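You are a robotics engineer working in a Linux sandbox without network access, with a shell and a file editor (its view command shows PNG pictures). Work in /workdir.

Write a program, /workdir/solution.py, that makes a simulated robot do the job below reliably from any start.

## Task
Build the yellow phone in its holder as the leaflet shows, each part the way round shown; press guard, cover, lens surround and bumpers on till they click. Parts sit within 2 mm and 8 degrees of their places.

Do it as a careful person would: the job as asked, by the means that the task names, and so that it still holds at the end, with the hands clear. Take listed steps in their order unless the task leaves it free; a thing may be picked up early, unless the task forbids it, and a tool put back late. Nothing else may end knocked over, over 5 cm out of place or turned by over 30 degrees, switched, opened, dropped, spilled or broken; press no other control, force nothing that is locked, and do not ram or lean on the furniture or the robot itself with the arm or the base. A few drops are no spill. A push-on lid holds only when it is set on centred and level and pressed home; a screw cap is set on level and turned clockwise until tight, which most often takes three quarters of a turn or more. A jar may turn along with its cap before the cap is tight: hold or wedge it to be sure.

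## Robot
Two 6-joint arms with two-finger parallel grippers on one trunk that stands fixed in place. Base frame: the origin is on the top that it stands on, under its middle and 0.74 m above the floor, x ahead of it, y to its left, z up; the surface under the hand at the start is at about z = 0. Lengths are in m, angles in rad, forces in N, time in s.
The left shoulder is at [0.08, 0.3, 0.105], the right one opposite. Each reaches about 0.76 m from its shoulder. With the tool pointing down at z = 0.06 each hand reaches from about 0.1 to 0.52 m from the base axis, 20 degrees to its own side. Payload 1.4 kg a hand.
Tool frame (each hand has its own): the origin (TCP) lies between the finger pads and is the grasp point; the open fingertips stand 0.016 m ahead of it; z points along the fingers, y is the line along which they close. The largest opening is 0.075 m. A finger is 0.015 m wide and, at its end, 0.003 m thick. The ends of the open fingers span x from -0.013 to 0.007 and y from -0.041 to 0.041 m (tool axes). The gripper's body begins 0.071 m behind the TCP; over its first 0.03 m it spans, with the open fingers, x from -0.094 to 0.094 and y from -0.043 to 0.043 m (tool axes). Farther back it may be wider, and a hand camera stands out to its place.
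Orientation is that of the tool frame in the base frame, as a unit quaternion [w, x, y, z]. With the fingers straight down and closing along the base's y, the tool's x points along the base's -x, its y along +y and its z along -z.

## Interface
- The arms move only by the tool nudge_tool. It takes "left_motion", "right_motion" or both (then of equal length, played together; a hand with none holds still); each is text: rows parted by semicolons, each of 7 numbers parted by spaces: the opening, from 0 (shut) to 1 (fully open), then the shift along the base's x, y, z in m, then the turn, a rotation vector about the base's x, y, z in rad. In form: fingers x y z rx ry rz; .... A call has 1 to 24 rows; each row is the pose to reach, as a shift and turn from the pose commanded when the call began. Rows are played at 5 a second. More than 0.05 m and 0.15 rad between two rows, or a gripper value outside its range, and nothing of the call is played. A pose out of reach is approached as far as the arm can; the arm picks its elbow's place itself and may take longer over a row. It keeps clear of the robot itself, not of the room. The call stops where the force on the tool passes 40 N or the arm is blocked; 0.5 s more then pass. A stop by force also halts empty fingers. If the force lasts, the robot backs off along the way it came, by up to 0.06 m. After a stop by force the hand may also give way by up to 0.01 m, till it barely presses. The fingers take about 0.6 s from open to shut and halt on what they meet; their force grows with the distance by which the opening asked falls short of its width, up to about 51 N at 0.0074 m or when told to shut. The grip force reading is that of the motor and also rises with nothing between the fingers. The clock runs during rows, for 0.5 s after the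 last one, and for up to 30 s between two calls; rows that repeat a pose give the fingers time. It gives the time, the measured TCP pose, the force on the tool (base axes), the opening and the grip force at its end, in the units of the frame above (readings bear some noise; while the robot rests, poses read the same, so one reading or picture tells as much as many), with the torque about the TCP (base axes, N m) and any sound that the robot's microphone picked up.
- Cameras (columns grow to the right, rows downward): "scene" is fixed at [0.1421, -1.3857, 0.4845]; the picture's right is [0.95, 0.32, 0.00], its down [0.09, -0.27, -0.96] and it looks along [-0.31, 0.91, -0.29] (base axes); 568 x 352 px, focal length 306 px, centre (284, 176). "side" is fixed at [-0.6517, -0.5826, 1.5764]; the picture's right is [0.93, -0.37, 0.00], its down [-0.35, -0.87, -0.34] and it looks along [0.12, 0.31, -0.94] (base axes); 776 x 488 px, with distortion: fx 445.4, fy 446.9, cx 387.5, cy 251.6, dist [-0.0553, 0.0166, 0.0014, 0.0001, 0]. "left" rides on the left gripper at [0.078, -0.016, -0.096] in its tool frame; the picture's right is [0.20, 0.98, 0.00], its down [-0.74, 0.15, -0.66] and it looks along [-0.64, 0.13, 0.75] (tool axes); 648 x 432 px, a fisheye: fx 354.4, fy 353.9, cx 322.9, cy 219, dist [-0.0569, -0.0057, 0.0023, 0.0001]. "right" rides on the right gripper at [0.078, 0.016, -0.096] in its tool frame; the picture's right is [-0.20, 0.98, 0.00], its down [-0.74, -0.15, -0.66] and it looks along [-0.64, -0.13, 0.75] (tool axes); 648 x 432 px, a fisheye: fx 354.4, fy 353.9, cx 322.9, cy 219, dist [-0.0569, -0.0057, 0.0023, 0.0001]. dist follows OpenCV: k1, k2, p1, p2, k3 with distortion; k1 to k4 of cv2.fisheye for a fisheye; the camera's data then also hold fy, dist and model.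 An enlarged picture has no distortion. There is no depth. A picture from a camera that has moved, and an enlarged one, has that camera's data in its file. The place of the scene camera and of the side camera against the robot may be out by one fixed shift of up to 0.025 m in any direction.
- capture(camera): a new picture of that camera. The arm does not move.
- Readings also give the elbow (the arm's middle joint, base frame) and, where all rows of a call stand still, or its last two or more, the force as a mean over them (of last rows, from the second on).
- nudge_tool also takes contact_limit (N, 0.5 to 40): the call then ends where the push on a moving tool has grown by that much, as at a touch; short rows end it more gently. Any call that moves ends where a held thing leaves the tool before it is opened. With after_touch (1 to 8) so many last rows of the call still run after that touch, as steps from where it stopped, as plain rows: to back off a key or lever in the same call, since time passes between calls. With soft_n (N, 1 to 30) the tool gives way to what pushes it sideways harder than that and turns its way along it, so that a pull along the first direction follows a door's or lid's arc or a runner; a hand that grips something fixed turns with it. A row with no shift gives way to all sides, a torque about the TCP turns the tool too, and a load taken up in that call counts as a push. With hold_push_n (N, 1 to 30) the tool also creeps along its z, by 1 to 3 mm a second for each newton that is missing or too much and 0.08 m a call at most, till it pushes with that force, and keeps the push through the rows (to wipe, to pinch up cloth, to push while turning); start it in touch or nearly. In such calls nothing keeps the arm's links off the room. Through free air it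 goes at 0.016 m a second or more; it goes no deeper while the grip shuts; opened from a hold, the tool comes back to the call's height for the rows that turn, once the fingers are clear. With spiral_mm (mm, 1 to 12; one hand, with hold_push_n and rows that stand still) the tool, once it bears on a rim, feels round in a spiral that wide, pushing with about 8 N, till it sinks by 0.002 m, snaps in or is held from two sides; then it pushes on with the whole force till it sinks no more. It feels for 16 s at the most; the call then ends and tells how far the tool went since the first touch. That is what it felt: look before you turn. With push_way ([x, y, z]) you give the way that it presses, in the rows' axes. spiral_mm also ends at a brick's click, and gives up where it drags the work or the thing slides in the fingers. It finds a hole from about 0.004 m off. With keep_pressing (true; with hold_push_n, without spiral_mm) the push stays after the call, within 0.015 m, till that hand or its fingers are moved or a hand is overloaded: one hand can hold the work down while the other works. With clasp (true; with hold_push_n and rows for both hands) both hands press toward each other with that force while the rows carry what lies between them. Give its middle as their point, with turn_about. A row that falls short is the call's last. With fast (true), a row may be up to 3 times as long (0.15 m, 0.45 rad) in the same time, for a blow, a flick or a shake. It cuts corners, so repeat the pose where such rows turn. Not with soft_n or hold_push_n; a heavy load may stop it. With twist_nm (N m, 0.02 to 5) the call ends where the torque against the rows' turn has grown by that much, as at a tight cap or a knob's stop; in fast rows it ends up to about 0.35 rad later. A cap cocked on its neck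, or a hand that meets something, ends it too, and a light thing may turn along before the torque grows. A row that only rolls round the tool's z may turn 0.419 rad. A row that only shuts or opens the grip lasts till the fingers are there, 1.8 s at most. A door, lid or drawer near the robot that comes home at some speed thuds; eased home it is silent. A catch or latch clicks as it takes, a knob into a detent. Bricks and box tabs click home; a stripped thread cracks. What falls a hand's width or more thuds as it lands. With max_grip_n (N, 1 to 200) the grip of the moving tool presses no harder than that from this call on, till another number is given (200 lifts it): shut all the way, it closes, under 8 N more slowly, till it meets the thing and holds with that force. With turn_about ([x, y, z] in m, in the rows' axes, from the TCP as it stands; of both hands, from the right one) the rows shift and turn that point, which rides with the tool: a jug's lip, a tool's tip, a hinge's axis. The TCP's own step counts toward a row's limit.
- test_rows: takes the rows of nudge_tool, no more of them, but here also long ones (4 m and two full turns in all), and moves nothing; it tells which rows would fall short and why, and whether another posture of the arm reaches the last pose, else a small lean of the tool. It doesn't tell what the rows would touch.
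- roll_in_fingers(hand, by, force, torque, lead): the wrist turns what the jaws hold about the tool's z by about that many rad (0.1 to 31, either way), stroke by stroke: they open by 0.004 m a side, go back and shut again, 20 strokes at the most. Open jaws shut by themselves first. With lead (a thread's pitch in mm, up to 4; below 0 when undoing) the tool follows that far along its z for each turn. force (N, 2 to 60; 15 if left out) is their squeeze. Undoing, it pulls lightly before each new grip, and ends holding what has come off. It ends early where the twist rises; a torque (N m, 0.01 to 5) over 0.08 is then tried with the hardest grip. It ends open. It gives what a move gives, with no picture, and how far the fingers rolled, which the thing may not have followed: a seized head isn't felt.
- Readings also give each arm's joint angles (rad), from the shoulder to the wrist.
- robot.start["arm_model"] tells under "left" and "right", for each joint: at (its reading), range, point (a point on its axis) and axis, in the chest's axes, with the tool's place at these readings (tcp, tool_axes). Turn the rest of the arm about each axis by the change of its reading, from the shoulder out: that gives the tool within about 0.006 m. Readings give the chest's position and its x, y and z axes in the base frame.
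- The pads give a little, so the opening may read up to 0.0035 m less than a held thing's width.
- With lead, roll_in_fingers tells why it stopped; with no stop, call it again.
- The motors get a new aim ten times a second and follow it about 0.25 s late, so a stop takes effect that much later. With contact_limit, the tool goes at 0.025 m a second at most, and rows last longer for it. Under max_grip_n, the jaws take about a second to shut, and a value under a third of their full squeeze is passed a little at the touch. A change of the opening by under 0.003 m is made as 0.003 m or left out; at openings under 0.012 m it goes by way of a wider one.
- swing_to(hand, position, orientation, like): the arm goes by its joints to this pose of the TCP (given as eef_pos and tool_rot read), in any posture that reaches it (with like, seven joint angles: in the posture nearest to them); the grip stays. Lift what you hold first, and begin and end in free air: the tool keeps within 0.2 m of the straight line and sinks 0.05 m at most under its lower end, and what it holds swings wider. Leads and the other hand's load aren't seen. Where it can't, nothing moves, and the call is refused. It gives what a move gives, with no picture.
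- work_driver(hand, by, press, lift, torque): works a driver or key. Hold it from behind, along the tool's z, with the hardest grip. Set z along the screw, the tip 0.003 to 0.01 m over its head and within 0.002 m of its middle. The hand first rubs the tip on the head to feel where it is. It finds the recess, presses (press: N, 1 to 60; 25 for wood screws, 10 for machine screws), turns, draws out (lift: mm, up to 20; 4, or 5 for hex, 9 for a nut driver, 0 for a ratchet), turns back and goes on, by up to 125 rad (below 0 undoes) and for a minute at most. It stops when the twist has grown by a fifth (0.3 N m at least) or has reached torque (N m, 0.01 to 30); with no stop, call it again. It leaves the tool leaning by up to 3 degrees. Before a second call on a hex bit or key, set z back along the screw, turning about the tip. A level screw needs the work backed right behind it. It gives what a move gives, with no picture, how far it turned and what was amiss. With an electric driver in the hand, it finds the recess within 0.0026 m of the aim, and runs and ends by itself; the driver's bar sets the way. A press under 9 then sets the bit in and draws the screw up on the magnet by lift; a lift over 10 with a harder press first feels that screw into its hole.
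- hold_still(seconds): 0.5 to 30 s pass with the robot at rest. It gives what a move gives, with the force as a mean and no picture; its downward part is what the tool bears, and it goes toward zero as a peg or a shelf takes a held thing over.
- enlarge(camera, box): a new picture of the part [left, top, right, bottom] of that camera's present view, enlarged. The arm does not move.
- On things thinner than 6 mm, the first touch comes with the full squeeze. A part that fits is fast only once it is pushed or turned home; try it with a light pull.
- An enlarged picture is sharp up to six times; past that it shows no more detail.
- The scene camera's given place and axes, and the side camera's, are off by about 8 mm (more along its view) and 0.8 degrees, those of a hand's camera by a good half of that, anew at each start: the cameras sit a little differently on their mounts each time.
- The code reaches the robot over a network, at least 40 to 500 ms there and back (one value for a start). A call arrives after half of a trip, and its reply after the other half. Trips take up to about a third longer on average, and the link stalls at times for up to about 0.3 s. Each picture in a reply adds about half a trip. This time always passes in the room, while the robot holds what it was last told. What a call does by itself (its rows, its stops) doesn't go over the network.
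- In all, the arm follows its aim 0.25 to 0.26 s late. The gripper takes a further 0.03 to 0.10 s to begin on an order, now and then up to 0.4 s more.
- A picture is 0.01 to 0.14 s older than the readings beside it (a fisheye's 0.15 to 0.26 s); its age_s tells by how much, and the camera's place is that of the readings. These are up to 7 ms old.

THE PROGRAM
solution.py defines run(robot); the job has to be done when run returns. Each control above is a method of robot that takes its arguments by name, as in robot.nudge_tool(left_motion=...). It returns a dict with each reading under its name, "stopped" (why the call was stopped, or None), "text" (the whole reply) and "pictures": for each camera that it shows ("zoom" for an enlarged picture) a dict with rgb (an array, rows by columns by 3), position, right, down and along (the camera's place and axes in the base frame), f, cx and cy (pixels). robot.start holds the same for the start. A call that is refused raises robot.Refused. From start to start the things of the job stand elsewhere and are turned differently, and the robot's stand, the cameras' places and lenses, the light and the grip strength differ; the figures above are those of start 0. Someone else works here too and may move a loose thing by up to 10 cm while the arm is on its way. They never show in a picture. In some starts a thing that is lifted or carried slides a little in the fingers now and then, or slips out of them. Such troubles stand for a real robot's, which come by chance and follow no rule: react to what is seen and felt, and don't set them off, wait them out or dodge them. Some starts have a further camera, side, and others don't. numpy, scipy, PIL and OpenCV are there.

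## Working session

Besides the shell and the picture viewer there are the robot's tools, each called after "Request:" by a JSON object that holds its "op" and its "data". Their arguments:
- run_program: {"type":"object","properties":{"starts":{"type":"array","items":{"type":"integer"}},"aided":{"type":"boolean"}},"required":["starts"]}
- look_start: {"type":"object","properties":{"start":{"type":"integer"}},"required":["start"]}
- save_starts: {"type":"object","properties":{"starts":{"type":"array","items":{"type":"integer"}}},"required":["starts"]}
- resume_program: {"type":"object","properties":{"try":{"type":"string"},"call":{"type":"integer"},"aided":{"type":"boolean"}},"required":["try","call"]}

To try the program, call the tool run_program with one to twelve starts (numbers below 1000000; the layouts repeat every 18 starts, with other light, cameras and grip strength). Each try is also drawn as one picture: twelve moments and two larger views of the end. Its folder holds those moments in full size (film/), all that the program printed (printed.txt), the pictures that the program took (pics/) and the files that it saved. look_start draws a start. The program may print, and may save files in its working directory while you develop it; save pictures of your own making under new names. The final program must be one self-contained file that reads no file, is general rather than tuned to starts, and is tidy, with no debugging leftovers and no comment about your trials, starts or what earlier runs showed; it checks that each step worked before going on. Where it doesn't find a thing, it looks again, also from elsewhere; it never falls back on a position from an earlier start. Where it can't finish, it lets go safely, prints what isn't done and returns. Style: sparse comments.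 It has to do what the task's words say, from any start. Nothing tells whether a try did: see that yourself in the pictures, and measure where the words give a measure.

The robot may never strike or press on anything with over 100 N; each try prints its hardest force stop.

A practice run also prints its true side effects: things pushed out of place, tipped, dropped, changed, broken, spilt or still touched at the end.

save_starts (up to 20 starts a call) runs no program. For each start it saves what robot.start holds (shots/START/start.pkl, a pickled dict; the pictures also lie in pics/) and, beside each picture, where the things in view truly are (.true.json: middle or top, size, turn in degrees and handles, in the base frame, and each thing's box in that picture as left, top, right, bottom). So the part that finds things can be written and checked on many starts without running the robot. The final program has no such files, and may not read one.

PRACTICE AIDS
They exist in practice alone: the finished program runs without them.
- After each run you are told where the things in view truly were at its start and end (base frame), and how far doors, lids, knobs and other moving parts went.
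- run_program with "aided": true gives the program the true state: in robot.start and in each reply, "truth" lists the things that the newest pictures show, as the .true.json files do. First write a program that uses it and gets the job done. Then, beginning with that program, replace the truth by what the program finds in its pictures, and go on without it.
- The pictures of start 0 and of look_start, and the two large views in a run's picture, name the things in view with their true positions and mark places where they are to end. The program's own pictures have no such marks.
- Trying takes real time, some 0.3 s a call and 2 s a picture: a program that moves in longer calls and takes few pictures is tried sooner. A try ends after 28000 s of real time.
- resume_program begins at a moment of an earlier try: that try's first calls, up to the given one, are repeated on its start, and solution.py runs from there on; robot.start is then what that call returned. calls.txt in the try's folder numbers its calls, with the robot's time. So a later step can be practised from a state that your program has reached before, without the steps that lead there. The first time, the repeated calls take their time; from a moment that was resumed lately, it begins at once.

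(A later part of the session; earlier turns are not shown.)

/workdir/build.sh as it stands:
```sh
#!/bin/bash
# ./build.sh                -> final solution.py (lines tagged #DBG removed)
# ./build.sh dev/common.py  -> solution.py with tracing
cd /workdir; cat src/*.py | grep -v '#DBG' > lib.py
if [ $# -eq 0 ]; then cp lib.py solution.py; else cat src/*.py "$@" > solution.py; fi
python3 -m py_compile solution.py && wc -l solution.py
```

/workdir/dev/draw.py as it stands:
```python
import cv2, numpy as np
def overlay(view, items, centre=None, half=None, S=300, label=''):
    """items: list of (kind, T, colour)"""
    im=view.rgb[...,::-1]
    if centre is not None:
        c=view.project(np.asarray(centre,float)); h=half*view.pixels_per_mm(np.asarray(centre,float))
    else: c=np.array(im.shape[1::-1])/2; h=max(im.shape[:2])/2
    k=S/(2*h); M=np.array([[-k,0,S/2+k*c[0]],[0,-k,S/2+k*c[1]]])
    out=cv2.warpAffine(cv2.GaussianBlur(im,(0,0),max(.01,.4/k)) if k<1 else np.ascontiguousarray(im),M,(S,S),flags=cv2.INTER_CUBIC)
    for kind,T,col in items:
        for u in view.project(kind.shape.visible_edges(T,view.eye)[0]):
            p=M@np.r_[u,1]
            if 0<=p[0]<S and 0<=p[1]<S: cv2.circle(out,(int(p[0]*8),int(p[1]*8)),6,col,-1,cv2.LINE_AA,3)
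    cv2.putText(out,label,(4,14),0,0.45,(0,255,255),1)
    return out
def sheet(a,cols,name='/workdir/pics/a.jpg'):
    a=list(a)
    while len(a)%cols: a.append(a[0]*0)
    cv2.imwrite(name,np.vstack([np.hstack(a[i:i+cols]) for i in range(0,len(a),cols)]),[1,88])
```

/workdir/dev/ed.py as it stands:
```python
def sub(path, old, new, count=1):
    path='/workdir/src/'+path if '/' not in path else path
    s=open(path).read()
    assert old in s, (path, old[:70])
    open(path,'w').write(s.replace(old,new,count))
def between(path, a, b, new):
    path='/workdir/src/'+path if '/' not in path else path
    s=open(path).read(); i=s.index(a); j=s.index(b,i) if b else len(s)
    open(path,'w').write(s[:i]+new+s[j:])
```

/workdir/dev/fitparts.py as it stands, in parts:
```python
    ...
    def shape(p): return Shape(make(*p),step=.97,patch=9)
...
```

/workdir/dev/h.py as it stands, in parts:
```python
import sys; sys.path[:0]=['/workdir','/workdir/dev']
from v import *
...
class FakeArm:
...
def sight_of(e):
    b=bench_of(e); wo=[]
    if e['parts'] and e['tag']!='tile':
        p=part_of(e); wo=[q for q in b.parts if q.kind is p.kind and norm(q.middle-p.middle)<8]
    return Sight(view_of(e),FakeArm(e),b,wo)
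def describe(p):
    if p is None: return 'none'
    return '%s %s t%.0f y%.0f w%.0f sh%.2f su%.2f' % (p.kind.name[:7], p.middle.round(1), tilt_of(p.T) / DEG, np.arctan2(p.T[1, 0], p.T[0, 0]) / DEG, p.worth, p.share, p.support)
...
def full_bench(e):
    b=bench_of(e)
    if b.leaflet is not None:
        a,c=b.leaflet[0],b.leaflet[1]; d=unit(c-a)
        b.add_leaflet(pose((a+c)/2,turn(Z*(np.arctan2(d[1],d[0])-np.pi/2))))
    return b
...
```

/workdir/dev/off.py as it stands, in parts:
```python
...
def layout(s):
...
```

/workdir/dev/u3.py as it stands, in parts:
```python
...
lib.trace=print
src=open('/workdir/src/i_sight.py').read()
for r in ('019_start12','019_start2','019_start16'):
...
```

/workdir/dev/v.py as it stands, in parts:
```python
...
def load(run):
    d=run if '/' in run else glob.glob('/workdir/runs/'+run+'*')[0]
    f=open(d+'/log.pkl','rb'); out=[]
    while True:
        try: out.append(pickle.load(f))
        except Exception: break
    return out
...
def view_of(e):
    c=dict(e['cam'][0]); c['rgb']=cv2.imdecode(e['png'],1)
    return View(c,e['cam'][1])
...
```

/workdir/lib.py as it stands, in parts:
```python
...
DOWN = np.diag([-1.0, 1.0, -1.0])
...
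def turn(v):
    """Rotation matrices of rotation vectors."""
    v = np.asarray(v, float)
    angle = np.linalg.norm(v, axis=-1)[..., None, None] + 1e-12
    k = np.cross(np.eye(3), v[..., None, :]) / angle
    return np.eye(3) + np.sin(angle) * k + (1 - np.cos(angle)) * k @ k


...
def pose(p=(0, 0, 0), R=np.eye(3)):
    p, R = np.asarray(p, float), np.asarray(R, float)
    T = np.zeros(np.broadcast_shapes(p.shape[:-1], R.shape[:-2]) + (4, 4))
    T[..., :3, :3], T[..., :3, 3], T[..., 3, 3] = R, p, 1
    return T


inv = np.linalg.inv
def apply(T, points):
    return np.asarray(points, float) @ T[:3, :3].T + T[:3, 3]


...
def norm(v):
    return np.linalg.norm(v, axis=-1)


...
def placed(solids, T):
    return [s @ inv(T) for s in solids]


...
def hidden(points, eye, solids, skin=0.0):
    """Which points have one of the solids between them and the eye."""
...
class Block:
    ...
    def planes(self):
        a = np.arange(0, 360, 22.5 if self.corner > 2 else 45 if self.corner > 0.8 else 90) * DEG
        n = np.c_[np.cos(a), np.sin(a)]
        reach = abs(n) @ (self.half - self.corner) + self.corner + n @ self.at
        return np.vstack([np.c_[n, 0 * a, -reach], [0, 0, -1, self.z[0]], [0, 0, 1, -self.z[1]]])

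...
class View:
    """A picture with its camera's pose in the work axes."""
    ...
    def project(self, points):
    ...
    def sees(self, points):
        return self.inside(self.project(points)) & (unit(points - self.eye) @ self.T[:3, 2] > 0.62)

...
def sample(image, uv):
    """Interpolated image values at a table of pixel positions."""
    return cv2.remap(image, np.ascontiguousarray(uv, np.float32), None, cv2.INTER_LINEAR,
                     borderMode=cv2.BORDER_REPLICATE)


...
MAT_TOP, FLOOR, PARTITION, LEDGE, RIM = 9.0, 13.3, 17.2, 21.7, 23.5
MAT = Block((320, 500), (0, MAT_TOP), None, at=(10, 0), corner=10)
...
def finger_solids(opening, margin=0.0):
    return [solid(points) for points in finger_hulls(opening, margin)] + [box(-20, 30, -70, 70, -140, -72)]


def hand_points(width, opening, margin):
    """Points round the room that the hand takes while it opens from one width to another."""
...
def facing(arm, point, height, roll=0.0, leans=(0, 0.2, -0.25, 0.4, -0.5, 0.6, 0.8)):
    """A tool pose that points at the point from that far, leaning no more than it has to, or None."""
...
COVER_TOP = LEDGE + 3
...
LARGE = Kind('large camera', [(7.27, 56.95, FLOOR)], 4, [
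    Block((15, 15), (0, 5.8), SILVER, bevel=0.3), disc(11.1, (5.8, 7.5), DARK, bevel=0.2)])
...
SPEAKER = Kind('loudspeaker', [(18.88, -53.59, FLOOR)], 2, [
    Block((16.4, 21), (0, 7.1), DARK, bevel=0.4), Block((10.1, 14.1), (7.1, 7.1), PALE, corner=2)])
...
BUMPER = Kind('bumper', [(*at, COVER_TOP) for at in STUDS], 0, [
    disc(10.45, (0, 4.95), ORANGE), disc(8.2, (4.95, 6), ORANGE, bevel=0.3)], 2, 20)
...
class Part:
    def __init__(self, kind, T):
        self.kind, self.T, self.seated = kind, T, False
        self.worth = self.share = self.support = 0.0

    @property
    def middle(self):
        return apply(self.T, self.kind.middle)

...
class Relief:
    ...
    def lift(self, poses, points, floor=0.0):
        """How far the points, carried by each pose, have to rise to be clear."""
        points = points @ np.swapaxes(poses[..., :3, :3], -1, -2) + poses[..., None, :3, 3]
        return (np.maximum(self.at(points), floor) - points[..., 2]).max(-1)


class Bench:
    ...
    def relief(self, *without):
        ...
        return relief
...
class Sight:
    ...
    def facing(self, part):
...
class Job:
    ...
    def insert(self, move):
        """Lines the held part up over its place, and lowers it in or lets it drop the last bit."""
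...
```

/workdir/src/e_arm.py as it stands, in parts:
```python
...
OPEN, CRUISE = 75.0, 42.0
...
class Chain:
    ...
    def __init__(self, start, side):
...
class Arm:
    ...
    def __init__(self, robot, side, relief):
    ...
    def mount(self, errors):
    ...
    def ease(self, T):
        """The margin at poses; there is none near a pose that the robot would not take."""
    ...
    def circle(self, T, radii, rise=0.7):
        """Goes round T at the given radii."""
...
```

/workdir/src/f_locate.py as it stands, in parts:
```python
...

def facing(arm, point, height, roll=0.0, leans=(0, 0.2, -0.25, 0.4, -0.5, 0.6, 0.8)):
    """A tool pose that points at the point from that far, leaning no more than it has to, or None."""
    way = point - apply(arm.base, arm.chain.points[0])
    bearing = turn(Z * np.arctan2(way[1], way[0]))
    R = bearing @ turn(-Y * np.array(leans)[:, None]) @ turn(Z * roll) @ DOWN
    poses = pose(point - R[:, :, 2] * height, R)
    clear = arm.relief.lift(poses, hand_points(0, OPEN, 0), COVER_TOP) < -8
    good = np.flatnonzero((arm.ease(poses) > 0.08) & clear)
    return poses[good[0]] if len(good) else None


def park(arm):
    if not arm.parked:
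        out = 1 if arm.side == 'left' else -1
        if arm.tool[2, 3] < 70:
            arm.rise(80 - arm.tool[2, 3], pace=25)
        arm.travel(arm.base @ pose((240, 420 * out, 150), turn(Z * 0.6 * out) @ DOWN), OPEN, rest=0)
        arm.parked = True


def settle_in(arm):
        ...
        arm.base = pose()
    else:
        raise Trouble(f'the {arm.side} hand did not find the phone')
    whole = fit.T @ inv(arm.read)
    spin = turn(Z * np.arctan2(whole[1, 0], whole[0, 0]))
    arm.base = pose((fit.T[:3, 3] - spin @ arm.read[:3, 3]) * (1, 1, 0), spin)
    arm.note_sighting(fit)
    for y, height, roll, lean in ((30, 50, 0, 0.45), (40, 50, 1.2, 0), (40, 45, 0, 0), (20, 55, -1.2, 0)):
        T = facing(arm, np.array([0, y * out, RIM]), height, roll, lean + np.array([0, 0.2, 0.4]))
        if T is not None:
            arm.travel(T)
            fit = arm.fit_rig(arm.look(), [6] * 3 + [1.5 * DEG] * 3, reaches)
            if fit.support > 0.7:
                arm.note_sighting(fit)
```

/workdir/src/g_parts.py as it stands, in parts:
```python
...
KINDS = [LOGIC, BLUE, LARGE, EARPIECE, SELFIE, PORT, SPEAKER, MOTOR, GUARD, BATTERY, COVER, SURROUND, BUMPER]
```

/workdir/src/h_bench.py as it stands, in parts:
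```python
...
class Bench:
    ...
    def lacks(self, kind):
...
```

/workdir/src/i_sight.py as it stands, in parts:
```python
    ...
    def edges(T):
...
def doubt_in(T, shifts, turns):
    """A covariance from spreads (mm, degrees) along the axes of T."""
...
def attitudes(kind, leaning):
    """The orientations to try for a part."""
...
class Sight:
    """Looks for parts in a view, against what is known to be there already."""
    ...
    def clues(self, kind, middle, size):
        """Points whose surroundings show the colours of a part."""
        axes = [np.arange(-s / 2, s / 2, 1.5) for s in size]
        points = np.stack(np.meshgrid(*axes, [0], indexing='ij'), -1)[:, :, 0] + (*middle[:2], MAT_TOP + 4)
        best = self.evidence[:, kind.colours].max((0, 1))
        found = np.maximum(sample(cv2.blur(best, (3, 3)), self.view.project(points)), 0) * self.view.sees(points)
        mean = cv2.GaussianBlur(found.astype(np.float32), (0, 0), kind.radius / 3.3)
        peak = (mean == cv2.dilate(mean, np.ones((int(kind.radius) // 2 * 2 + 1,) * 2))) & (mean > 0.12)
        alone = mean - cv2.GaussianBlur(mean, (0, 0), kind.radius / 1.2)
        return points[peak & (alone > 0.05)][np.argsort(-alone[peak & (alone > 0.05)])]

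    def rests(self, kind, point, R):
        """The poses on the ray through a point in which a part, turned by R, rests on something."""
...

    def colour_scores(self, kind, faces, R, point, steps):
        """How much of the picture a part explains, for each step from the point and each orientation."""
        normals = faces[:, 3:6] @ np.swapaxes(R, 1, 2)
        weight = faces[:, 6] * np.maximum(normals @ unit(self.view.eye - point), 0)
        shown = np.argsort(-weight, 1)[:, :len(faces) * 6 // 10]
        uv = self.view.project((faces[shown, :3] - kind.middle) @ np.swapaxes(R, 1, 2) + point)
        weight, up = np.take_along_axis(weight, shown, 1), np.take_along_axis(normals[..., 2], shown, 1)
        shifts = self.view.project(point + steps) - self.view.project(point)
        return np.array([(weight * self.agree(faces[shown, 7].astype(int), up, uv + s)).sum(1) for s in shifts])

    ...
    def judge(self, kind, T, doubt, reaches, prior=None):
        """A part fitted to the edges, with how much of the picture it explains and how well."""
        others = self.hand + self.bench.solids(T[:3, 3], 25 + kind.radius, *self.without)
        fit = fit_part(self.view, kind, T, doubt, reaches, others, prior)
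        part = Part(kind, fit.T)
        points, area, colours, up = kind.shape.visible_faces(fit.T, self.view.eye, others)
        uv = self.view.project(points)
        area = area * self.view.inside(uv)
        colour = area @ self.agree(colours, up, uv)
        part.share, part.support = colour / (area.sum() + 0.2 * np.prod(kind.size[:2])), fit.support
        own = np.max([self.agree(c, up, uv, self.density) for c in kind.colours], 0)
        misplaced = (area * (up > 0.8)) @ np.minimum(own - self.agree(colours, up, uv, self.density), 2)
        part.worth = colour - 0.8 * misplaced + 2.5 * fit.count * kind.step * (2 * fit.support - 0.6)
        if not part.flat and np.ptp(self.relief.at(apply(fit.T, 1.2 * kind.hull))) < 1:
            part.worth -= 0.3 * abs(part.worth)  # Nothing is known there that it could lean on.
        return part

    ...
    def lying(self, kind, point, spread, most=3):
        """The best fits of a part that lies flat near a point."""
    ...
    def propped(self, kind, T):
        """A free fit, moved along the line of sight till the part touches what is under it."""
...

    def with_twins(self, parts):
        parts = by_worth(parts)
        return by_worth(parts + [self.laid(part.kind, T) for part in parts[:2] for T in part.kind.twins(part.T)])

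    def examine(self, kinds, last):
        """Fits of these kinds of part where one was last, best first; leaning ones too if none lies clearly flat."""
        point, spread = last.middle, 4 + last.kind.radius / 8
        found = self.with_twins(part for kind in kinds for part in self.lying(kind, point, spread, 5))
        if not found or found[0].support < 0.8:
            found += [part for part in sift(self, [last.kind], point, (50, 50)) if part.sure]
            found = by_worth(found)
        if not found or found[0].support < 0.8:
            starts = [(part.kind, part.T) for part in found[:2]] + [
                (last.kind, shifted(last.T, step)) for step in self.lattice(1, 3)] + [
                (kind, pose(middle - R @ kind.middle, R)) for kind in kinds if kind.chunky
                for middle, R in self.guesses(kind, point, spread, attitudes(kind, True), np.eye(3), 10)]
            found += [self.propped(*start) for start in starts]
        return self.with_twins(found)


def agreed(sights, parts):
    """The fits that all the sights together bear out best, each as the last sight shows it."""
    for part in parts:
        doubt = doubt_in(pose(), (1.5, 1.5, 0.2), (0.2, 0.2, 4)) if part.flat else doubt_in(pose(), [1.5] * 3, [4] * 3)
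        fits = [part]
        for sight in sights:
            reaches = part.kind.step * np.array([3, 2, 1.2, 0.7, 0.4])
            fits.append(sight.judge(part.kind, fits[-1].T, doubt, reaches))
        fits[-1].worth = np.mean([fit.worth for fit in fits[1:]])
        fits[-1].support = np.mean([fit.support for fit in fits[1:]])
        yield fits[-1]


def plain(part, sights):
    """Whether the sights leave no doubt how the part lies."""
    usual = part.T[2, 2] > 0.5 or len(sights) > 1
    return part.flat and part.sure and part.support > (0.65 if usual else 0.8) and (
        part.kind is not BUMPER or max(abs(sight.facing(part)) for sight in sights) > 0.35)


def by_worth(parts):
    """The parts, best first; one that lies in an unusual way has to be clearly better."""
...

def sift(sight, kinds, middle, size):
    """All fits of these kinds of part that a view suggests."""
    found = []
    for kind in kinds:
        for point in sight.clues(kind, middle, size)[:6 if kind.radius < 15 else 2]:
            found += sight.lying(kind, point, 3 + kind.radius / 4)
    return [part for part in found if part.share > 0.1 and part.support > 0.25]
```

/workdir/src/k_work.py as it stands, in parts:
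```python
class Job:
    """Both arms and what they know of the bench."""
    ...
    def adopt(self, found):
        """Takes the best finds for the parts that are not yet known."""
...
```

View /workdir/pics/a.jpg

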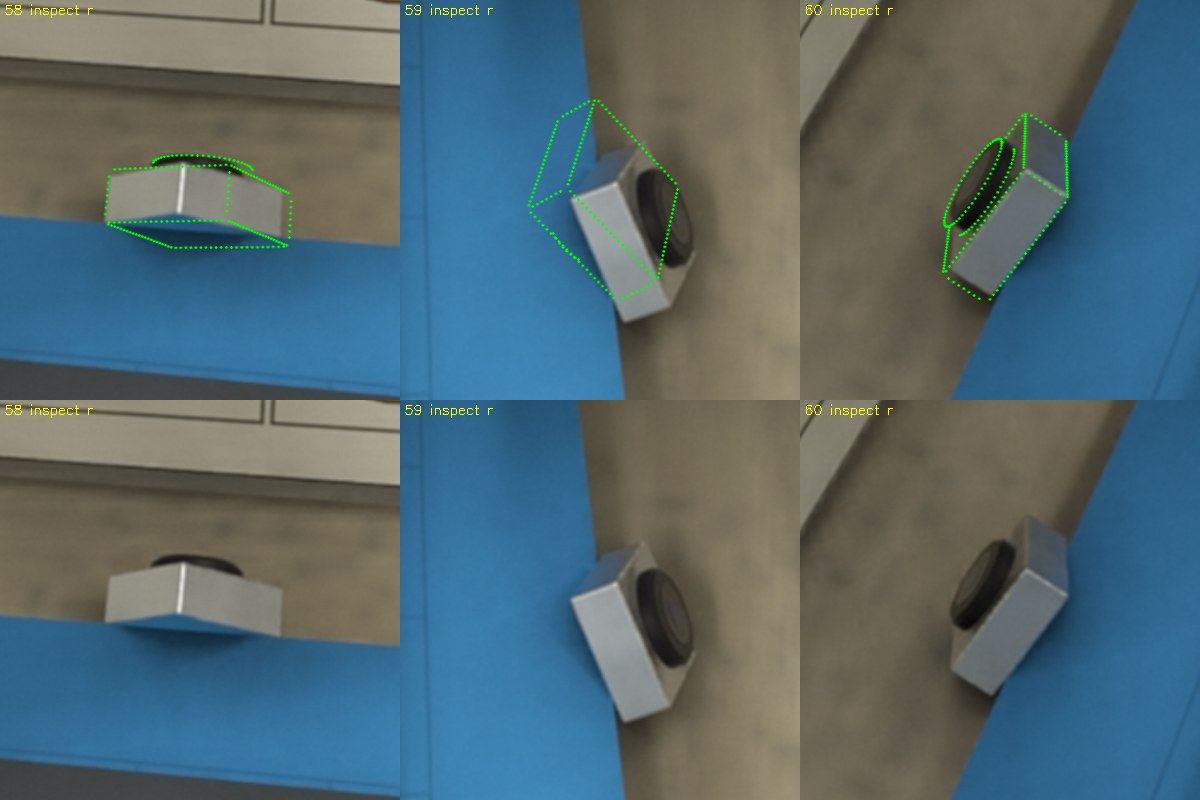

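```bash
cd /workdir && cat > /tmp/e.py <<'EOF'
import sys; sys.path.insert(0,'/workdir/dev')
from ed import *
sub('i_sight.py',"""    def colour_scores(self, kind, faces, R, point, steps):""","""    def colour_scores(self, kind, faces, R, point, steps, offsets=0):""")
sub('i_sight.py',"""@ np.swapaxes(R, 1, 2) + point)
        weight, up""","""@ np.swapaxes(R, 1, 2) + point + offsets)
        weight, up""")
sub('i_sight.py',"""    def with_twins(self, parts):""","""    def leaning(self, kind, point, most):
        \"\"\"Fits of a part that stands on the table near a point and leans on the mat's edge.\"\"\"
        edge = max(MAT.planes()[:-2], key=lambda plane: plane @ np.r_[point, 1])
        out, away = edge[:3], edge @ np.r_[point, 1]
        if not (kind.chunky and -15 < away < 25):
            return []
        R = attitudes(kind, True)
        body = (kind.shape.edges[::2, :3] - kind.middle) @ np.swapaxes(R, 1, 2)
        across, low = body @ out, body[..., 2].min(1, keepdims=True)
        offsets = -np.where(body[..., 2] < low + MAT_TOP, across, 0).min(1, keepdims=True) * out - (low + MAT_TOP) * Z
        stable = np.where(body[..., 2] < low + 1, across, -9).max(1) > 1
        R, offsets = R[stable], offsets[stable]
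        start = np.r_[(point - away * out)[:2], MAT_TOP]
        steps = np.arange(-12, 12.1, 1.2)[:, None] * np.cross(Z, out)
        scores = self.colour_scores(kind, kind.sparse, R, start, steps, offsets[:, None])
        starts = pose(start + steps[scores.argmax(0)] + offsets - R @ kind.middle, R)[np.argsort(-scores.max(0))]
        doubt = doubt_in(pose(), (1.5, 1.5, 0.5), (8, 8, 8))
        return by_worth(self.judge(kind, T, doubt, kind.step * np.array([3, 2, 1.2, 0.7, 0.4]))
                        for T in starts[:most * (scores.max() > 0.1 * np.prod(kind.size[:2]))])

    def with_twins(self, parts):""")
EOF
python3 /tmp/e.py && ./build.sh dev/common.py && cat > dev/u7.py <<'EOF'
from h import *
A=[]
for run,P,kind,idx in (('021_start16',np.array([174,-32,10.]),LARGE,(58,59,60,0,1,4,5,11,13)),('021_start14',np.array([180,-148,8.]),SPEAKER,(0,1,9,10,11,13))):
    L=load(run)
    for i in idx:
        e=L[i]; e['bench']=[b for b in e['bench'] if b[0]!=kind.name]; e['parts']=[]; s=sight_of(e); t0=time.time()
        cl=s.clues(kind,P,(60,60))
        f=s.leaning(kind,P+(2,3,0),int(sys.argv[1]))
        print(run[-2:],i,'clue',cl[:1].round(),' | '.join(describe(q)[7:] for q in f[:2]),'%.1fs'%(time.time()-t0))
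        A.append(overlay(s.view,[(kind,q.T,(0,255,0)) for q in f[:1]],P,22,240,'%s %d %s'%(run[-2:],i,e['tag'])))
sheet(A,5)
EOF
python3 dev/u7.py 40
```

```text
2049 solution.py
16 58 clue [[171. -34.  13.]]  [173.9 -32.1  10.1] t53 y58 w338 sh0.48 su0.91 |  [174.5 -32.    9.6] t53 y58 w332 sh0.49 su0.90 0.5s
16 59 clue [[171. -35.  13.]]  [174.5 -31.7   9.4] t51 y58 w239 sh0.28 su0.68 |  [174.  -32.5  10.7] t53 y58 w235 sh0.29 su0.67 0.5s
16 60 clue [[171. -29.  13.]]  [174.4 -32.1   9.5] t52 y60 w218 sh0.40 su0.65 |  [174.  -31.6  10.6] t52 y61 w215 sh0.40 su0.63 0.5s
16 0 clue [[144. -62.  13.]]  0.0s
16 1 clue [[144.  -4.  13.]]  0.0s
16 4 clue [[168. -28.  13.]]  0.0s
16 5 clue [[144.  -4.  13.]]  0.0s
16 11 clue [[171. -35.  13.]]  [175.4 -35.3   9.6] t48 y33 w255 sh0.18 su0.83 |  [176.  -36.5   8.9] t48 y9 w226 sh0.17 su0.77 0.4s
16 13 clue [[144. -53.  13.]]  0.0s
14 0 clue [[ 174. -144.   13.]]  [ 181.9 -150.2    5.8] t29 y108 w431 sh0.45 su0.77 |  [ 181.5 -149.6    6.3] t29 y107 w428 sh0.44 su0.77 0.4s
14 1 clue [[ 171. -144.   13.]]  [ 177.5 -146.2    8.3] t39 y107 w250 sh0.40 su0.59 |  [ 175.5 -144.4   10.1] t40 y114 w232 sh0.37 su0.58 0.4s
14 9 clue [[ 174. -150.   13.]]  [ 178.5 -148.3    8.8] t32 y103 w347 sh0.53 su0.72 |  [ 173.1 -150.2   11.3] t52 y96 w317 sh0.51 su0.89 0.4s
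14 10 clue [[ 172. -150.   13.]]  [ 178.1 -148.5    8.7] t32 y102 w306 sh0.51 su0.69 |  [ 181.5 -147.5    6.5] t26 y108 w269 sh0.44 su0.66 0.4s
14 11 clue []  0.0s
14 13 clue [[ 170. -146.   13.]]  [ 177.8 -150.2    9.1] t144 y128 w192 sh0.35 su0.88 |  [ 180.3 -147.7    7.9] t154 y105 w177 sh0.39 su0.99 0.4s
```

View /workdir/pics/a.jpg

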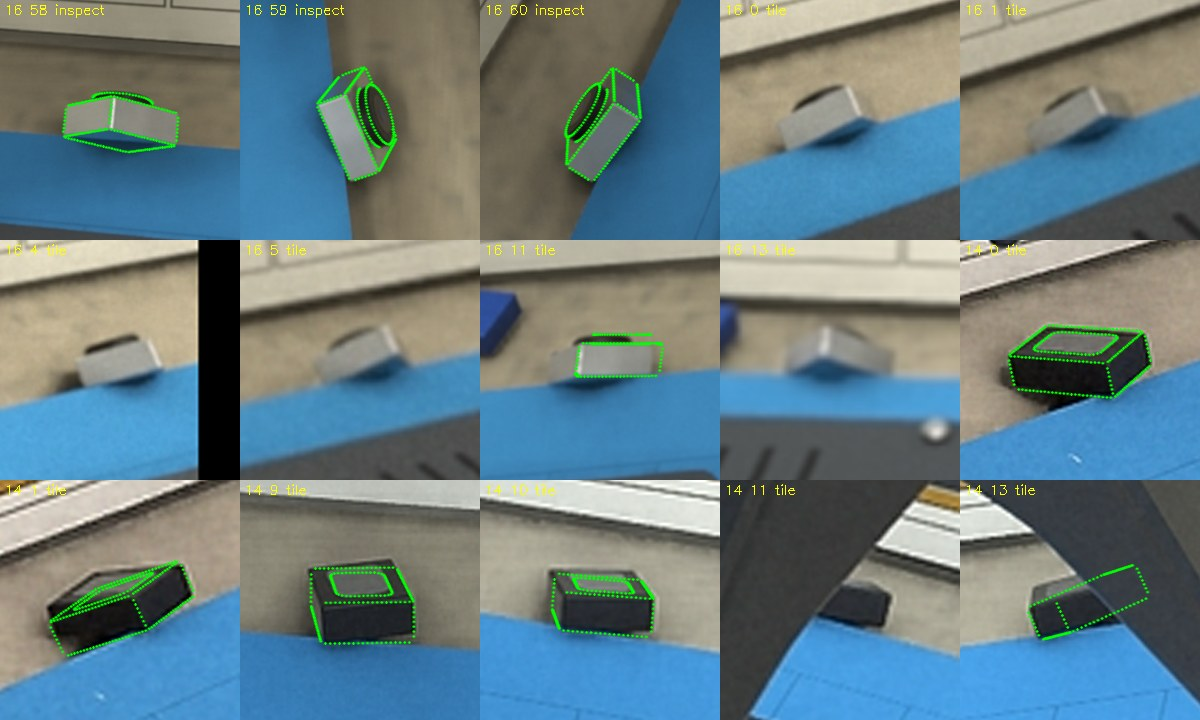

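```bash
cd /workdir && cat > /tmp/e.py <<'EOF'
import sys; sys.path.insert(0,'/workdir/dev')
from ed import *
sub('i_sight.py',"scores.max() > 0.1 * np.prod","scores.max() > 0.04 * np.prod")
sub('i_sight.py',"""            found += [self.propped(*start) for start in starts]
""","""            found += [self.propped(*start) for start in starts]
            found += [part for kind in kinds for part in self.leaning(kind, point, 40)[:3]]
""")
sub('i_sight.py',"""        part = Part(kind, fit.T)
        points, area""","""        part = Part(kind, fit.T)
        part.covariance = fit.covariance
        points, area""")
sub('g_parts.py',"""        self.worth = self.share = self.support = 0.0
""","""        self.worth = self.share = self.support = 0.0
        self.covariance = None
""")
between('i_sight.py',"def agreed(","def plain(",'''def agreed(sights, parts):
    """The fits that all the sights together bear out best, each as the last sight shows it."""
    for part in parts:
        doubt = doubt_in(pose(), (1.5, 1.5, 0.2), (0.2, 0.2, 4)) if part.flat else doubt_in(pose(), (1.5, 1.5, 0.7), [4] * 3)
        fits = [part]
        for sight in sights:
            fits.append(sight.judge(part.kind, fits[-1].T, doubt, part.kind.step * np.array([3, 2, 1.2, 0.7, 0.4])))
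            if not part.flat:
                doubt = fits[-1].covariance + doubt_in(pose(), (0.7, 0.7, 0.5), [1] * 3)
        fits[-1].worth = np.mean([fit.worth for fit in fits[1:]])
        fits[-1].support = np.mean([fit.support for fit in fits[1:]])
        yield fits[-1]


''')
between('i_sight.py',"def sift(",None,'''def sift(sight, kinds, middle, size, leaning=False):
    """All fits of these kinds of part that a view suggests."""
    found = []
    for kind in kinds:
        for point in sight.clues(kind, middle, size)[:6 if kind.radius < 15 else 2]:
            found += sight.lying(kind, point, 3 + kind.radius / 4)
            if leaning:
                found += sight.leaning(kind, point, 20)[:1]
    return [part for part in found if part.share > 0.1 and part.support > 0.25]
''')
sub('i_sight.py',"""        points = np.stack(np.meshgrid(*axes, [0], indexing='ij'), -1)[:, :, 0] + (*middle[:2], MAT_TOP + 4)
        best = self.evidence[:, kind.colours].max((0, 1))
        found = np.maximum(sample(cv2.blur(best, (3, 3)), self.view.project(points)), 0) * self.view.sees(points)
""","""        points = np.stack(np.meshgrid(*axes, [0], indexing='ij'), -1)[:, :, 0] + (*middle[:2], MAT_TOP + 4)
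        best = self.evidence[:, kind.colours].max((0, 1))
        found = np.maximum(sample(cv2.blur(best, (3, 3)), self.view.project(points)), 0) * self.view.sees(points)
""")
sub('i_sight.py',"""        alone = mean - cv2.GaussianBlur(mean, (0, 0), kind.radius / 1.2)
        return points[peak & (alone > 0.05)][np.argsort(-alone[peak & (alone > 0.05)])]
""","""        alone = mean - cv2.GaussianBlur(mean, (0, 0), kind.radius / 1.2)
        peak &= (alone > 0.05) & (self.bench.robot_near(points) > 0)
        return points[peak][np.argsort(-alone[peak])]
""")
EOF
python3 /tmp/e.py; grep -n "base" src/*.py | head -40; python3 - <<'EOF'
import sys; sys.path[:0]=['/workdir/dev']
from off import *
for s in range(18):
    bench,arms,F=layout(s)
    P=np.array([p.middle for p in bench.parts]); B=P+F
    sh=np.array([a.chain.points[0][:2] for a in arms])
    d=np.min([norm(B[:,:2]-q) for q in sh],0)
    print(s,F[:2],len(P),'work x',P[:,0].min().round(),P[:,0].max().round(),'y',P[:,1].min().round(),P[:,1].max().round(),'base x',B[:,0].min().round(),'y',B[:,1].min().round(),B[:,1].max().round(),'shoulder',d.min().round(),d.max().round(),'trunk',norm(B[:,:2]).min().round())
EOF
```

```text
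src/e_arm.py:71:    # Joint offsets, sag of the three pitch joints, the camera's turn on its mount, the base's shift.
src/e_arm.py:79:        self.base = pose()
src/e_arm.py:110:        return self.base @ pose(errors[12:]) @ self.chain.forward(q + self.bend(q, errors))[0]
src/e_arm.py:125:        T = inv(self.base @ pose(self.errors[12:])) @ shifted(T, -self.local[:3], -self.local[3:])
src/f_locate.py:23:    way = point - apply(arm.base, arm.chain.points[0])
src/f_locate.py:37:        arm.travel(arm.base @ pose((240, 420 * out, 150), turn(Z * 0.6 * out) @ DOWN), OPEN, rest=0)
src/f_locate.py:52:            arm.base = inv(T)
src/f_locate.py:54:            fits.append((arm.fit_rig(view, [15] * 3 + [4 * DEG] * 3, reaches), arm.base))
src/f_locate.py:55:        fit, arm.base = max(fits, key=lambda f: f[0].count)
src/f_locate.py:58:        arm.base = pose()
src/f_locate.py:63:    arm.base = pose((fit.T[:3, 3] - spin @ arm.read[:3, 3]) * (1, 1, 0), spin)
src/j_plan.py:118:    awkward = [abs(norm(points - apply(arm.base, arm.chain.points[0])) - 330) + 0.3 * norm(points) for arm in arms]
src/j_plan.py:198:    way = part.middle - apply(arm.base, arm.chain.points[0])
src/k_work.py:27:        return sorted(self.arms, key=lambda arm: norm(point - apply(arm.base, arm.chain.points[0])) + 60 * arm.parked)
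0 [370. -10.] 15 work x -132.0 164.0 y -289.0 287.0 base x 238.0 y -299.0 277.0 shoulder 178.0 510.0 trunk 268.0
1 [270.  40.] 10 work x -5.0 135.0 y -215.0 292.0 base x 265.0 y -175.0 332.0 shoulder 222.0 412.0 trunk 295.0
2 [370. -10.] 13 work x -118.0 168.0 y -288.0 292.0 base x 252.0 y -298.0 282.0 shoulder 192.0 515.0 trunk 322.0
3 [370. -60.] 14 work x -102.0 155.0 y -300.0 288.0 base x 268.0 y -360.0 228.0 shoulder 209.0 496.0 trunk 337.0
4 [320.  40.] 11 work x -45.0 183.0 y -215.0 307.0 base x 275.0 y -175.0 347.0 shoulder 233.0 480.0 trunk 313.0
5 [370. -10.] 14 work x -93.0 156.0 y -264.0 244.0 base x 277.0 y -274.0 234.0 shoulder 219.0 510.0 trunk 304.0
6 [370. -10.] 16 work x -221.0 199.0 y -240.0 258.0 base x 149.0 y -250.0 248.0 shoulder 108.0 515.0 trunk 187.0
7 [370.  90.] 14 work x -140.0 110.0 y -330.0 205.0 base x 230.0 y -240.0 295.0 shoulder 213.0 476.0 trunk 287.0
8 [320.  90.] 10 work x -5.0 186.0 y -215.0 234.0 base x 315.0 y -125.0 324.0 shoulder 337.0 448.0 trunk 316.0
9 [370. -60.] 12 work x -107.0 119.0 y -289.0 294.0 base x 263.0 y -349.0 234.0 shoulder 203.0 484.0 trunk 306.0
10 [270. -60.] 10 work x -5.0 164.0 y -215.0 248.0 base x 265.0 y -275.0 188.0 shoulder 217.0 441.0 trunk 336.0
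11 [370. -10.] 15 work x -120.0 186.0 y -275.0 205.0 base x 250.0 y -285.0 195.0 shoulder 208.0 554.0 trunk 290.0
12 [370.  40.] 16 work x -166.0 169.0 y -289.0 205.0 base x 204.0 y -249.0 245.0 shoulder 159.0 497.0 trunk 223.0
13 [370. -10.] 14 work x -99.0 163.0 y -238.0 263.0 base x 271.0 y -248.0 253.0 shoulder 217.0 510.0 trunk 296.0
14 [320. -10.] 16 work x -157.0 180.0 y -305.0 265.0 base x 163.0 y -315.0 255.0 shoulder 189.0 511.0 trunk 168.0
15 [370.  90.] 16 work x -186.0 152.0 y -293.0 255.0 base x 184.0 y -203.0 345.0 shoulder 191.0 523.0 trunk 214.0
16 [ 370. -110.] 16 work x -243.0 192.0 y -215.0 219.0 base x 127.0 y -325.0 109.0 shoulder 98.0 537.0 trunk 146.0
17 [370.  90.] 10 work x -115.0 144.0 y -265.0 279.0 base x 255.0 y -175.0 369.0 shoulder 232.0 504.0 trunk 309.0Traceback (most recent call last):
  File "/tmp/e.py", line 12, in <module>
    sub('g_parts.py',"""        self.worth = self.share = self.support = 0.0
    ~~~^^^^^^^^^^^^^^^^^^^^^^^^^^^^^^^^^^^^^^^^^^^^^^^^^^^^^^^^^^^^^^^^^^^^^
    ""","""        self.worth = self.share = self.support = 0.0
    ^^^^^^^^^^^^^^^^^^^^^^^^^^^^^^^^^^^^^^^^^^^^^^^^^^^^^^^^^^^
            self.covariance = None
            ^^^^^^^^^^^^^^^^^^^^^^
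    """)
    ^^^^
  File "/workdir/dev/ed.py", line 4, in sub
    assert old in s, (path, old[:70])
           ^^^^^^^^
AssertionError: ('/workdir/src/g_parts.py', '        self.worth = self.share = self.support = 0.0\n')
```

```bash
cd /workdir && python3 - <<'EOF'
s=open('/tmp/e.py').read()
i=s.index("sub('g_parts.py'")
s="import sys; sys.path.insert(0,'/workdir/dev')\nfrom ed import *\n"+s[i:].replace("sub('g_parts.py'","sub('h_bench.py'").replace("(self.bench.robot_near(points) > 0)","self.arm.ahead(points) & (abs(points[..., 1]) < 400)")
s+='''
sub('i_sight.py',"self.view, self.bench, self.without = view, bench, without","self.view, self.arm, self.bench, self.without = view, arm, bench, without")
sub('e_arm.py',"""    def bar(self, T):""","""    def ahead(self, points):
        \\"\\"\\"Which points lie in front of the robot's own body.\\"\\"\\"
        points = abs(apply(inv(self.base), points))[..., :2] * np.sign(apply(inv(self.base), points)[..., :1])
        return (points[..., 0] > 105) & (norm(points - abs(self.chain.points[0, :2])) > 75)

    def bar(self, T):""")
sub('e_arm.py',"""        points = abs(apply(inv(self.base), points))[..., :2] * np.sign(apply(inv(self.base), points)[..., :1])
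        return (points[..., 0] > 105) & (norm(points - abs(self.chain.points[0, :2])) > 75)
""","""        points = apply(inv(self.base), points)[..., :2]
        return (points[..., 0] > 105) & (norm(abs(points) - abs(self.chain.points[0, :2])) > 75)
""")
sub('k_work.py',"""        self.adopt([part for arm, point, view in views
                    for part in sift(Sight(view, arm, self.bench), KINDS, point, (340, 340))])
""","""        for thorough in (False, True):
            kinds = [kind for kind in KINDS if self.bench.lacks(kind)]
            self.adopt([part for arm, point, view in views if kinds
                        for part in sift(Sight(view, arm, self.bench), kinds, point, (340, 340), thorough)
                        if thorough or part.sure])
""")
sub('k_work.py',"sift(sight, [kind], point, (340, 340))","sift(sight, [kind], point, (340, 340), True)")
sub('/workdir/dev/h.py',"    def mount(s,_): return s._m\\n","    def mount(s,_): return s._m\\n    def ahead(s,p): return p[...,0]>-255\\n")
'''
open('/tmp/e2.py','w').write(s)
EOF
python3 /tmp/e2.py && ./build.sh dev/common.py && cat > dev/u8.py <<'EOF'
"""survey replay: dev/u8.py RUN..."""
from h import *
import off, resource
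for run in sys.argv[1:]:
    L=[e for e in load(run) if e['tag'] in('tile','inspect')]; e1=[e for e in L if e['tag']=='inspect'][0]; L=[e for e in L if e['tag']=='tile']
    s=int(run.split('start')[1]); tb,arms,F=off.layout(s%18)
    job=Job.__new__(Job); job.refuted=[]; e1['bench']=[]; e1['stands']=[]; job.bench=full_bench(e1); t0=time.time()
    for thorough in (False,True):
        kinds=[k for k in KINDS if job.bench.lacks(k)]; found=[]
        for e in L:
            if not kinds: break
            a=FakeArm(e); a.ahead=arms[0].ahead
            found+=[p for p in sift(Sight(view_of(e),a,job.bench),kinds,e['P'],(340,340),thorough) if thorough or p.sure]
        n=len(job.bench.parts); job.adopt(found)
        for p in job.bench.parts[n:]:
            d=min([norm(p.middle-q.middle) for q in tb.parts if q.kind is p.kind]+[99])
            if d>3 or thorough: print('  ',run,thorough,describe(p),'off %.0f'%d)
    print(run,len(job.bench.parts),'%.0fs'%(time.time()-t0),resource.getrusage(0).ru_maxrss//1024,'MB',flush=True)
EOF
python3 dev/u8.py 021_start14 021_start16 021_start3 & python3 dev/u8.py 021_start6 021_start12 021_start15; wait
```

```text
2064 solution.py
   021_start14 True loudspe [ 178.5 -148.3    8.8] t32 y104 w356 sh0.55 su0.72 off 2
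   021_start14 True bumper [  79.5 -388.6    5.2] t90 y60 w47 sh0.39 su0.32 off 99
021_start14 15 26s 315 MB
   021_start6 False cover [111.5   3.6  18.4] t0 y-180 w5237 sh0.76 su0.64 off 4
   021_start6 True large c [199.9 231.5   3.8] t180 y28 w196 sh0.26 su0.67 off 1
   021_start6 True bumper [  80.  -389.8    5.2] t90 y61 w45 sh0.40 su0.28 off 99
021_start6 16 28s 313 MB
   021_start16 False port bo [  -1.9 -170.2   11.1] t0 y-0 w429 sh0.54 su0.71 off 8
   021_start16 True lens su [  95.2 -214.8   17.7] t0 y-0 w604 sh0.34 su0.77 off 0
   021_start16 True large c [175.4 -35.2   9.6] t48 y33 w250 sh0.18 su0.82 off 4
   021_start16 True vibrati [ -73.7 -101.9   11.7] t0 y121 w119 sh0.34 su0.65 off 0
021_start16 15 39s 331 MB
   021_start12 True vibrati [-110.9  134.1   11.7] t0 y86 w160 sh0.64 su0.59 off 0
   021_start12 True bumper [ -95.2 -277.4    5.2] t90 y173 w104 sh0.63 su0.58 off 1
021_start12 16 40s 330 MB
021_start15 16 26s 330 MB
   021_start3 False earpiec [-72.   76.3  11.7] t0 y13 w289 sh0.40 su0.81 off 99
   021_start3 True bumper [-174.  -137.3    5.2] t90 y75 w124 sh0.49 su0.65 off 99
021_start3 16 33s 331 MB
```

```bash
cd /workdir && python3 - <<'EOF'
import sys; sys.path[:0]=['dev']
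from h import *
import off
A=[]
for run in ('021_start14','021_start6','021_start16'):
    L=load(run); e1=[e for e in L if e['tag']=='inspect'][0]; T=[(i,e) for i,e in enumerate(L) if e['tag']=='tile']
    tb,arms,F=off.layout(int(run.split('start')[1]))
    print(run,[tuple(e['P'][:2].astype(int).tolist()) for i,e in T])
    for p in tb.parts:
        if p.kind is BUMPER and not any(n=='bumper' and norm(t[:2,3]-p.middle[:2])<8 for n,t,_ in e1['bench']):
            print('  missing',p.middle,p.tilt)
            for i,e in T:
                v=view_of(e)
                if v.sees(p.middle[None])[0]: A.append(overlay(v,[],p.middle,26,200,'%s %d %s'%(run[-2:],i,p.middle[:2].round())))
sheet(A,6)
EOF
```

```text
021_start14 [(155, 0), (25, 0), (-105, 0), (155, 140), (25, 140), (-105, 140), (-235, 140), (155, 280), (25, 280), (155, -140), (25, -140), (-105, -140), (155, -280), (25, -280), (-235, 0)]
  missing [ -72. -271.    3.] 0
  missing [ -51. -305.    3.] 0
021_start6 [(155, 0), (25, 0), (-105, 0), (-235, 0), (155, 140), (25, 140), (-105, 140), (155, 280), (25, 280), (-105, 280), (155, -140), (25, -140), (-105, -140), (155, -280), (25, -280), (-105, -280)]
  missing [-221. -228.    3.] 0
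021_start16 [(155, 0), (25, 0), (-105, 0), (-235, 0), (155, 140), (25, 140), (-105, 140), (-235, 140), (155, 280), (25, 280), (-105, 280), (155, -140), (25, -140), (-105, -140), (155, -280), (25, -280), (-105, -280)]
```

View /workdir/pics/a.jpg

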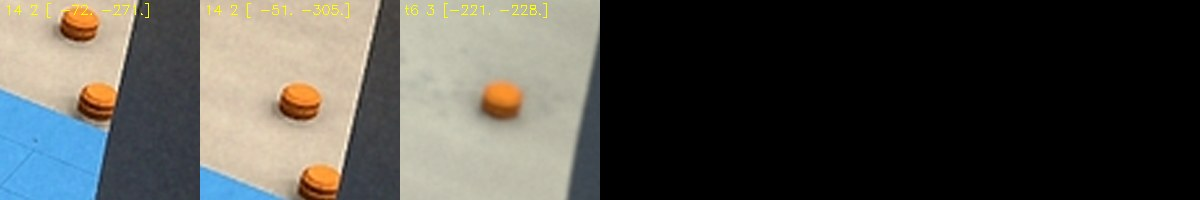

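```bash
cd /workdir && cat > dev/u9.py <<'EOF'
from off import *
import cv2
A=[]
def cover(arms,views,pts):
    best=np.zeros(len(pts))
    for arm,point,T in views:
        cam=T@arm.lens_pose; whole=View(arm.lens,cam); size=np.array([648,432])
        half=np.clip(110*whole.f[0]/norm(point-whole.eye),54,200); mid=np.clip(whole.project(point),half,size-half)
        uv=whole.project(pts); ok=(abs(uv-mid)<half-8).all(1)&(abs(pts-point)[:,:2]<170).all(1)&~hidden(pts,whole.eye,placed(finger_solids(75,4),T))
        best=np.maximum(best,ok*1000/norm(pts-whole.eye))
    return best
for s in map(int,sys.argv[1:]):
    bench,arms,F=layout(s); views=[]; bench.fixed.__init__(); 
    for arm,point,T in plan_tiles(arms): views.append((arm,point,T))
    g=np.stack(np.mgrid[-270:215:5,-380:385:5,8:9],-1)[:,:,0].astype(float); c=cover(arms,views,g.reshape(-1,3)).reshape(g.shape[:2])
    im=cv2.applyColorMap((c*50).clip(0,255).astype(np.uint8),cv2.COLORMAP_VIRIDIS); im[~arms[0].ahead(g)]=128; im=cv2.resize(im,None,fx=2,fy=2,interpolation=0)
    for p in bench.parts: cv2.circle(im,(int((p.middle[1]+380)/2.5),int((p.middle[0]+270)/2.5)),2,(0,0,255),-1)
    for a,P,T in views: cv2.circle(im,(int((P[1]+380)/2.5),int((P[0]+270)/2.5)),3,(255,255,255) if a.side=='left' else (0,0,0),1)
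    im=np.ascontiguousarray(im[::-1,::-1]); cv2.putText(im,'%d n%d'%(s,len(views)),(2,14),0,.5,(255,255,255)); A.append(im)
from draw import sheet
sheet(A,4)
EOF
cat > /tmp/pt.py <<'EOF'
def plan_tiles(arms):
    seen=[]
    for arm,tiles in zip(arms,(Job.TILES[:12],Job.TILES[12:]+Job.TILES[:4])):
        for point in tiles:
            poses=[T for roll in (0,1.3,-1.3) if (T:=facing(arm,point,150,roll)) is not None]
            if poses and not any(norm(point-q)<1 for q in seen):
                seen.append(point); yield arm,point,poses[0]
EOF
python3 - <<'EOF'
s=open('/workdir/dev/u9.py').read().replace("A=[]\n","A=[]\nexec(open('/tmp/pt.py').read())\n",1); open('/workdir/dev/u9.py','w').write(s)
EOF
python3 dev/u9.py 0 1 3 4 7 8 10 12 14 16 6 15
```

```text
(no output)
```

View /workdir/pics/a.jpg

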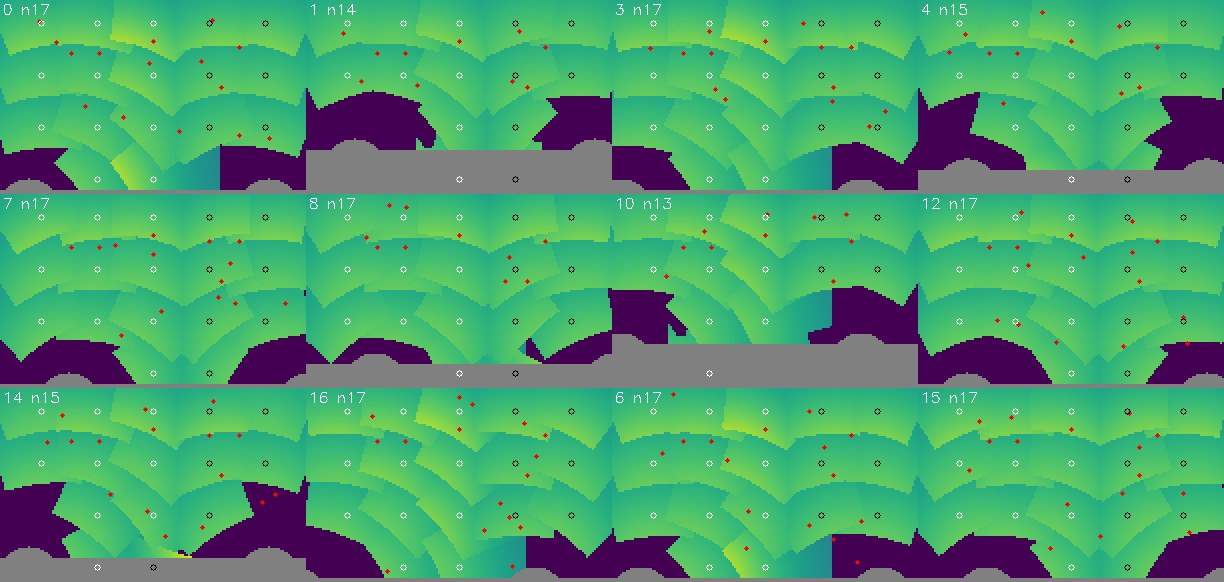

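```bash
cd /workdir && cat > /tmp/e.py <<'EOF'
import sys; sys.path.insert(0,'/workdir/dev')
from ed import *
between('f_locate.py',"def facing(","def park(",'''def facing(arm, point, height, rolls, leans=(0, 0.2, -0.25, 0.4, -0.5, 0.6, 0.8)):
    """Tool poses that point at the point from that far, or else beside it, with the least lean for each roll."""
    way = point - apply(arm.base, arm.chain.points[0])
    bearing = turn(Z * np.arctan2(way[1], way[0]))
    sideways = np.roll((1.3, -1.3, 2, -2), int(rolls[0] < 0))
    for aside, roll in [(0, roll) for roll in rolls] + [(k * height, roll) for k in (0.35, 0.7) for roll in sideways]:
        R = bearing @ turn(-Y * np.array(leans)[:, None]) @ turn(Z * roll) @ DOWN
        poses = pose(point - R @ (-aside, 0, height - aside / 3), R)
        clear = arm.relief.lift(poses, hand_points(0, OPEN, 0), COVER_TOP) < -8
        yield from poses[(arm.ease(poses) > 0.08) & clear][:1]


''')
sub('f_locate.py',"""        T = facing(arm, np.array([0, y * out, RIM]), height, roll, lean + np.array([0, 0.2, 0.4]))
""","""        T = next(facing(arm, np.array([0, y * out, RIM]), height, [roll], lean + np.array([0, 0.2, 0.4])), None)
""")
EOF
python3 /tmp/e.py; ./build.sh dev/common.py; cat > /tmp/pt.py <<'EOF'
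def plan_tiles(arms):
    seen=[]
    for arm,tiles in zip(arms,(Job.TILES[:12],Job.TILES[12:]+Job.TILES[:4])):
        for point in tiles:
            T=next(facing(arm,point,150,(0,1.3,-1.3)),None)
            if T is not None and not any(norm(point-q)<1 for q in seen) and arm.ahead(point+40*X):
                seen.append(point); yield arm,point,T
EOF
python3 dev/u9.py 0 1 3 4 7 8 10 12 14 16 6 15; python3 -c "
import sys; sys.path[:0]=['dev']
from off import *
b,a,F=layout(0); print(a[0].chain.limits, a[0].chain.points)"
```

```text
2065 solution.py
[[-2.58  3.02]
 [-1.54  2.06]
 [ 0.03  3.05]
 [-1.54  1.54]
 [ 0.03  3.11]
 [-2.06  2.06]] [[ 60.  300.   64.4]
 [ 80.  299.8 105.3]
 [194.6 299.1 343.2]
 [446.7 297.5 351. ]
 [484.2 297.3 276. ]
 [443.8 297.4 241.7]]
```

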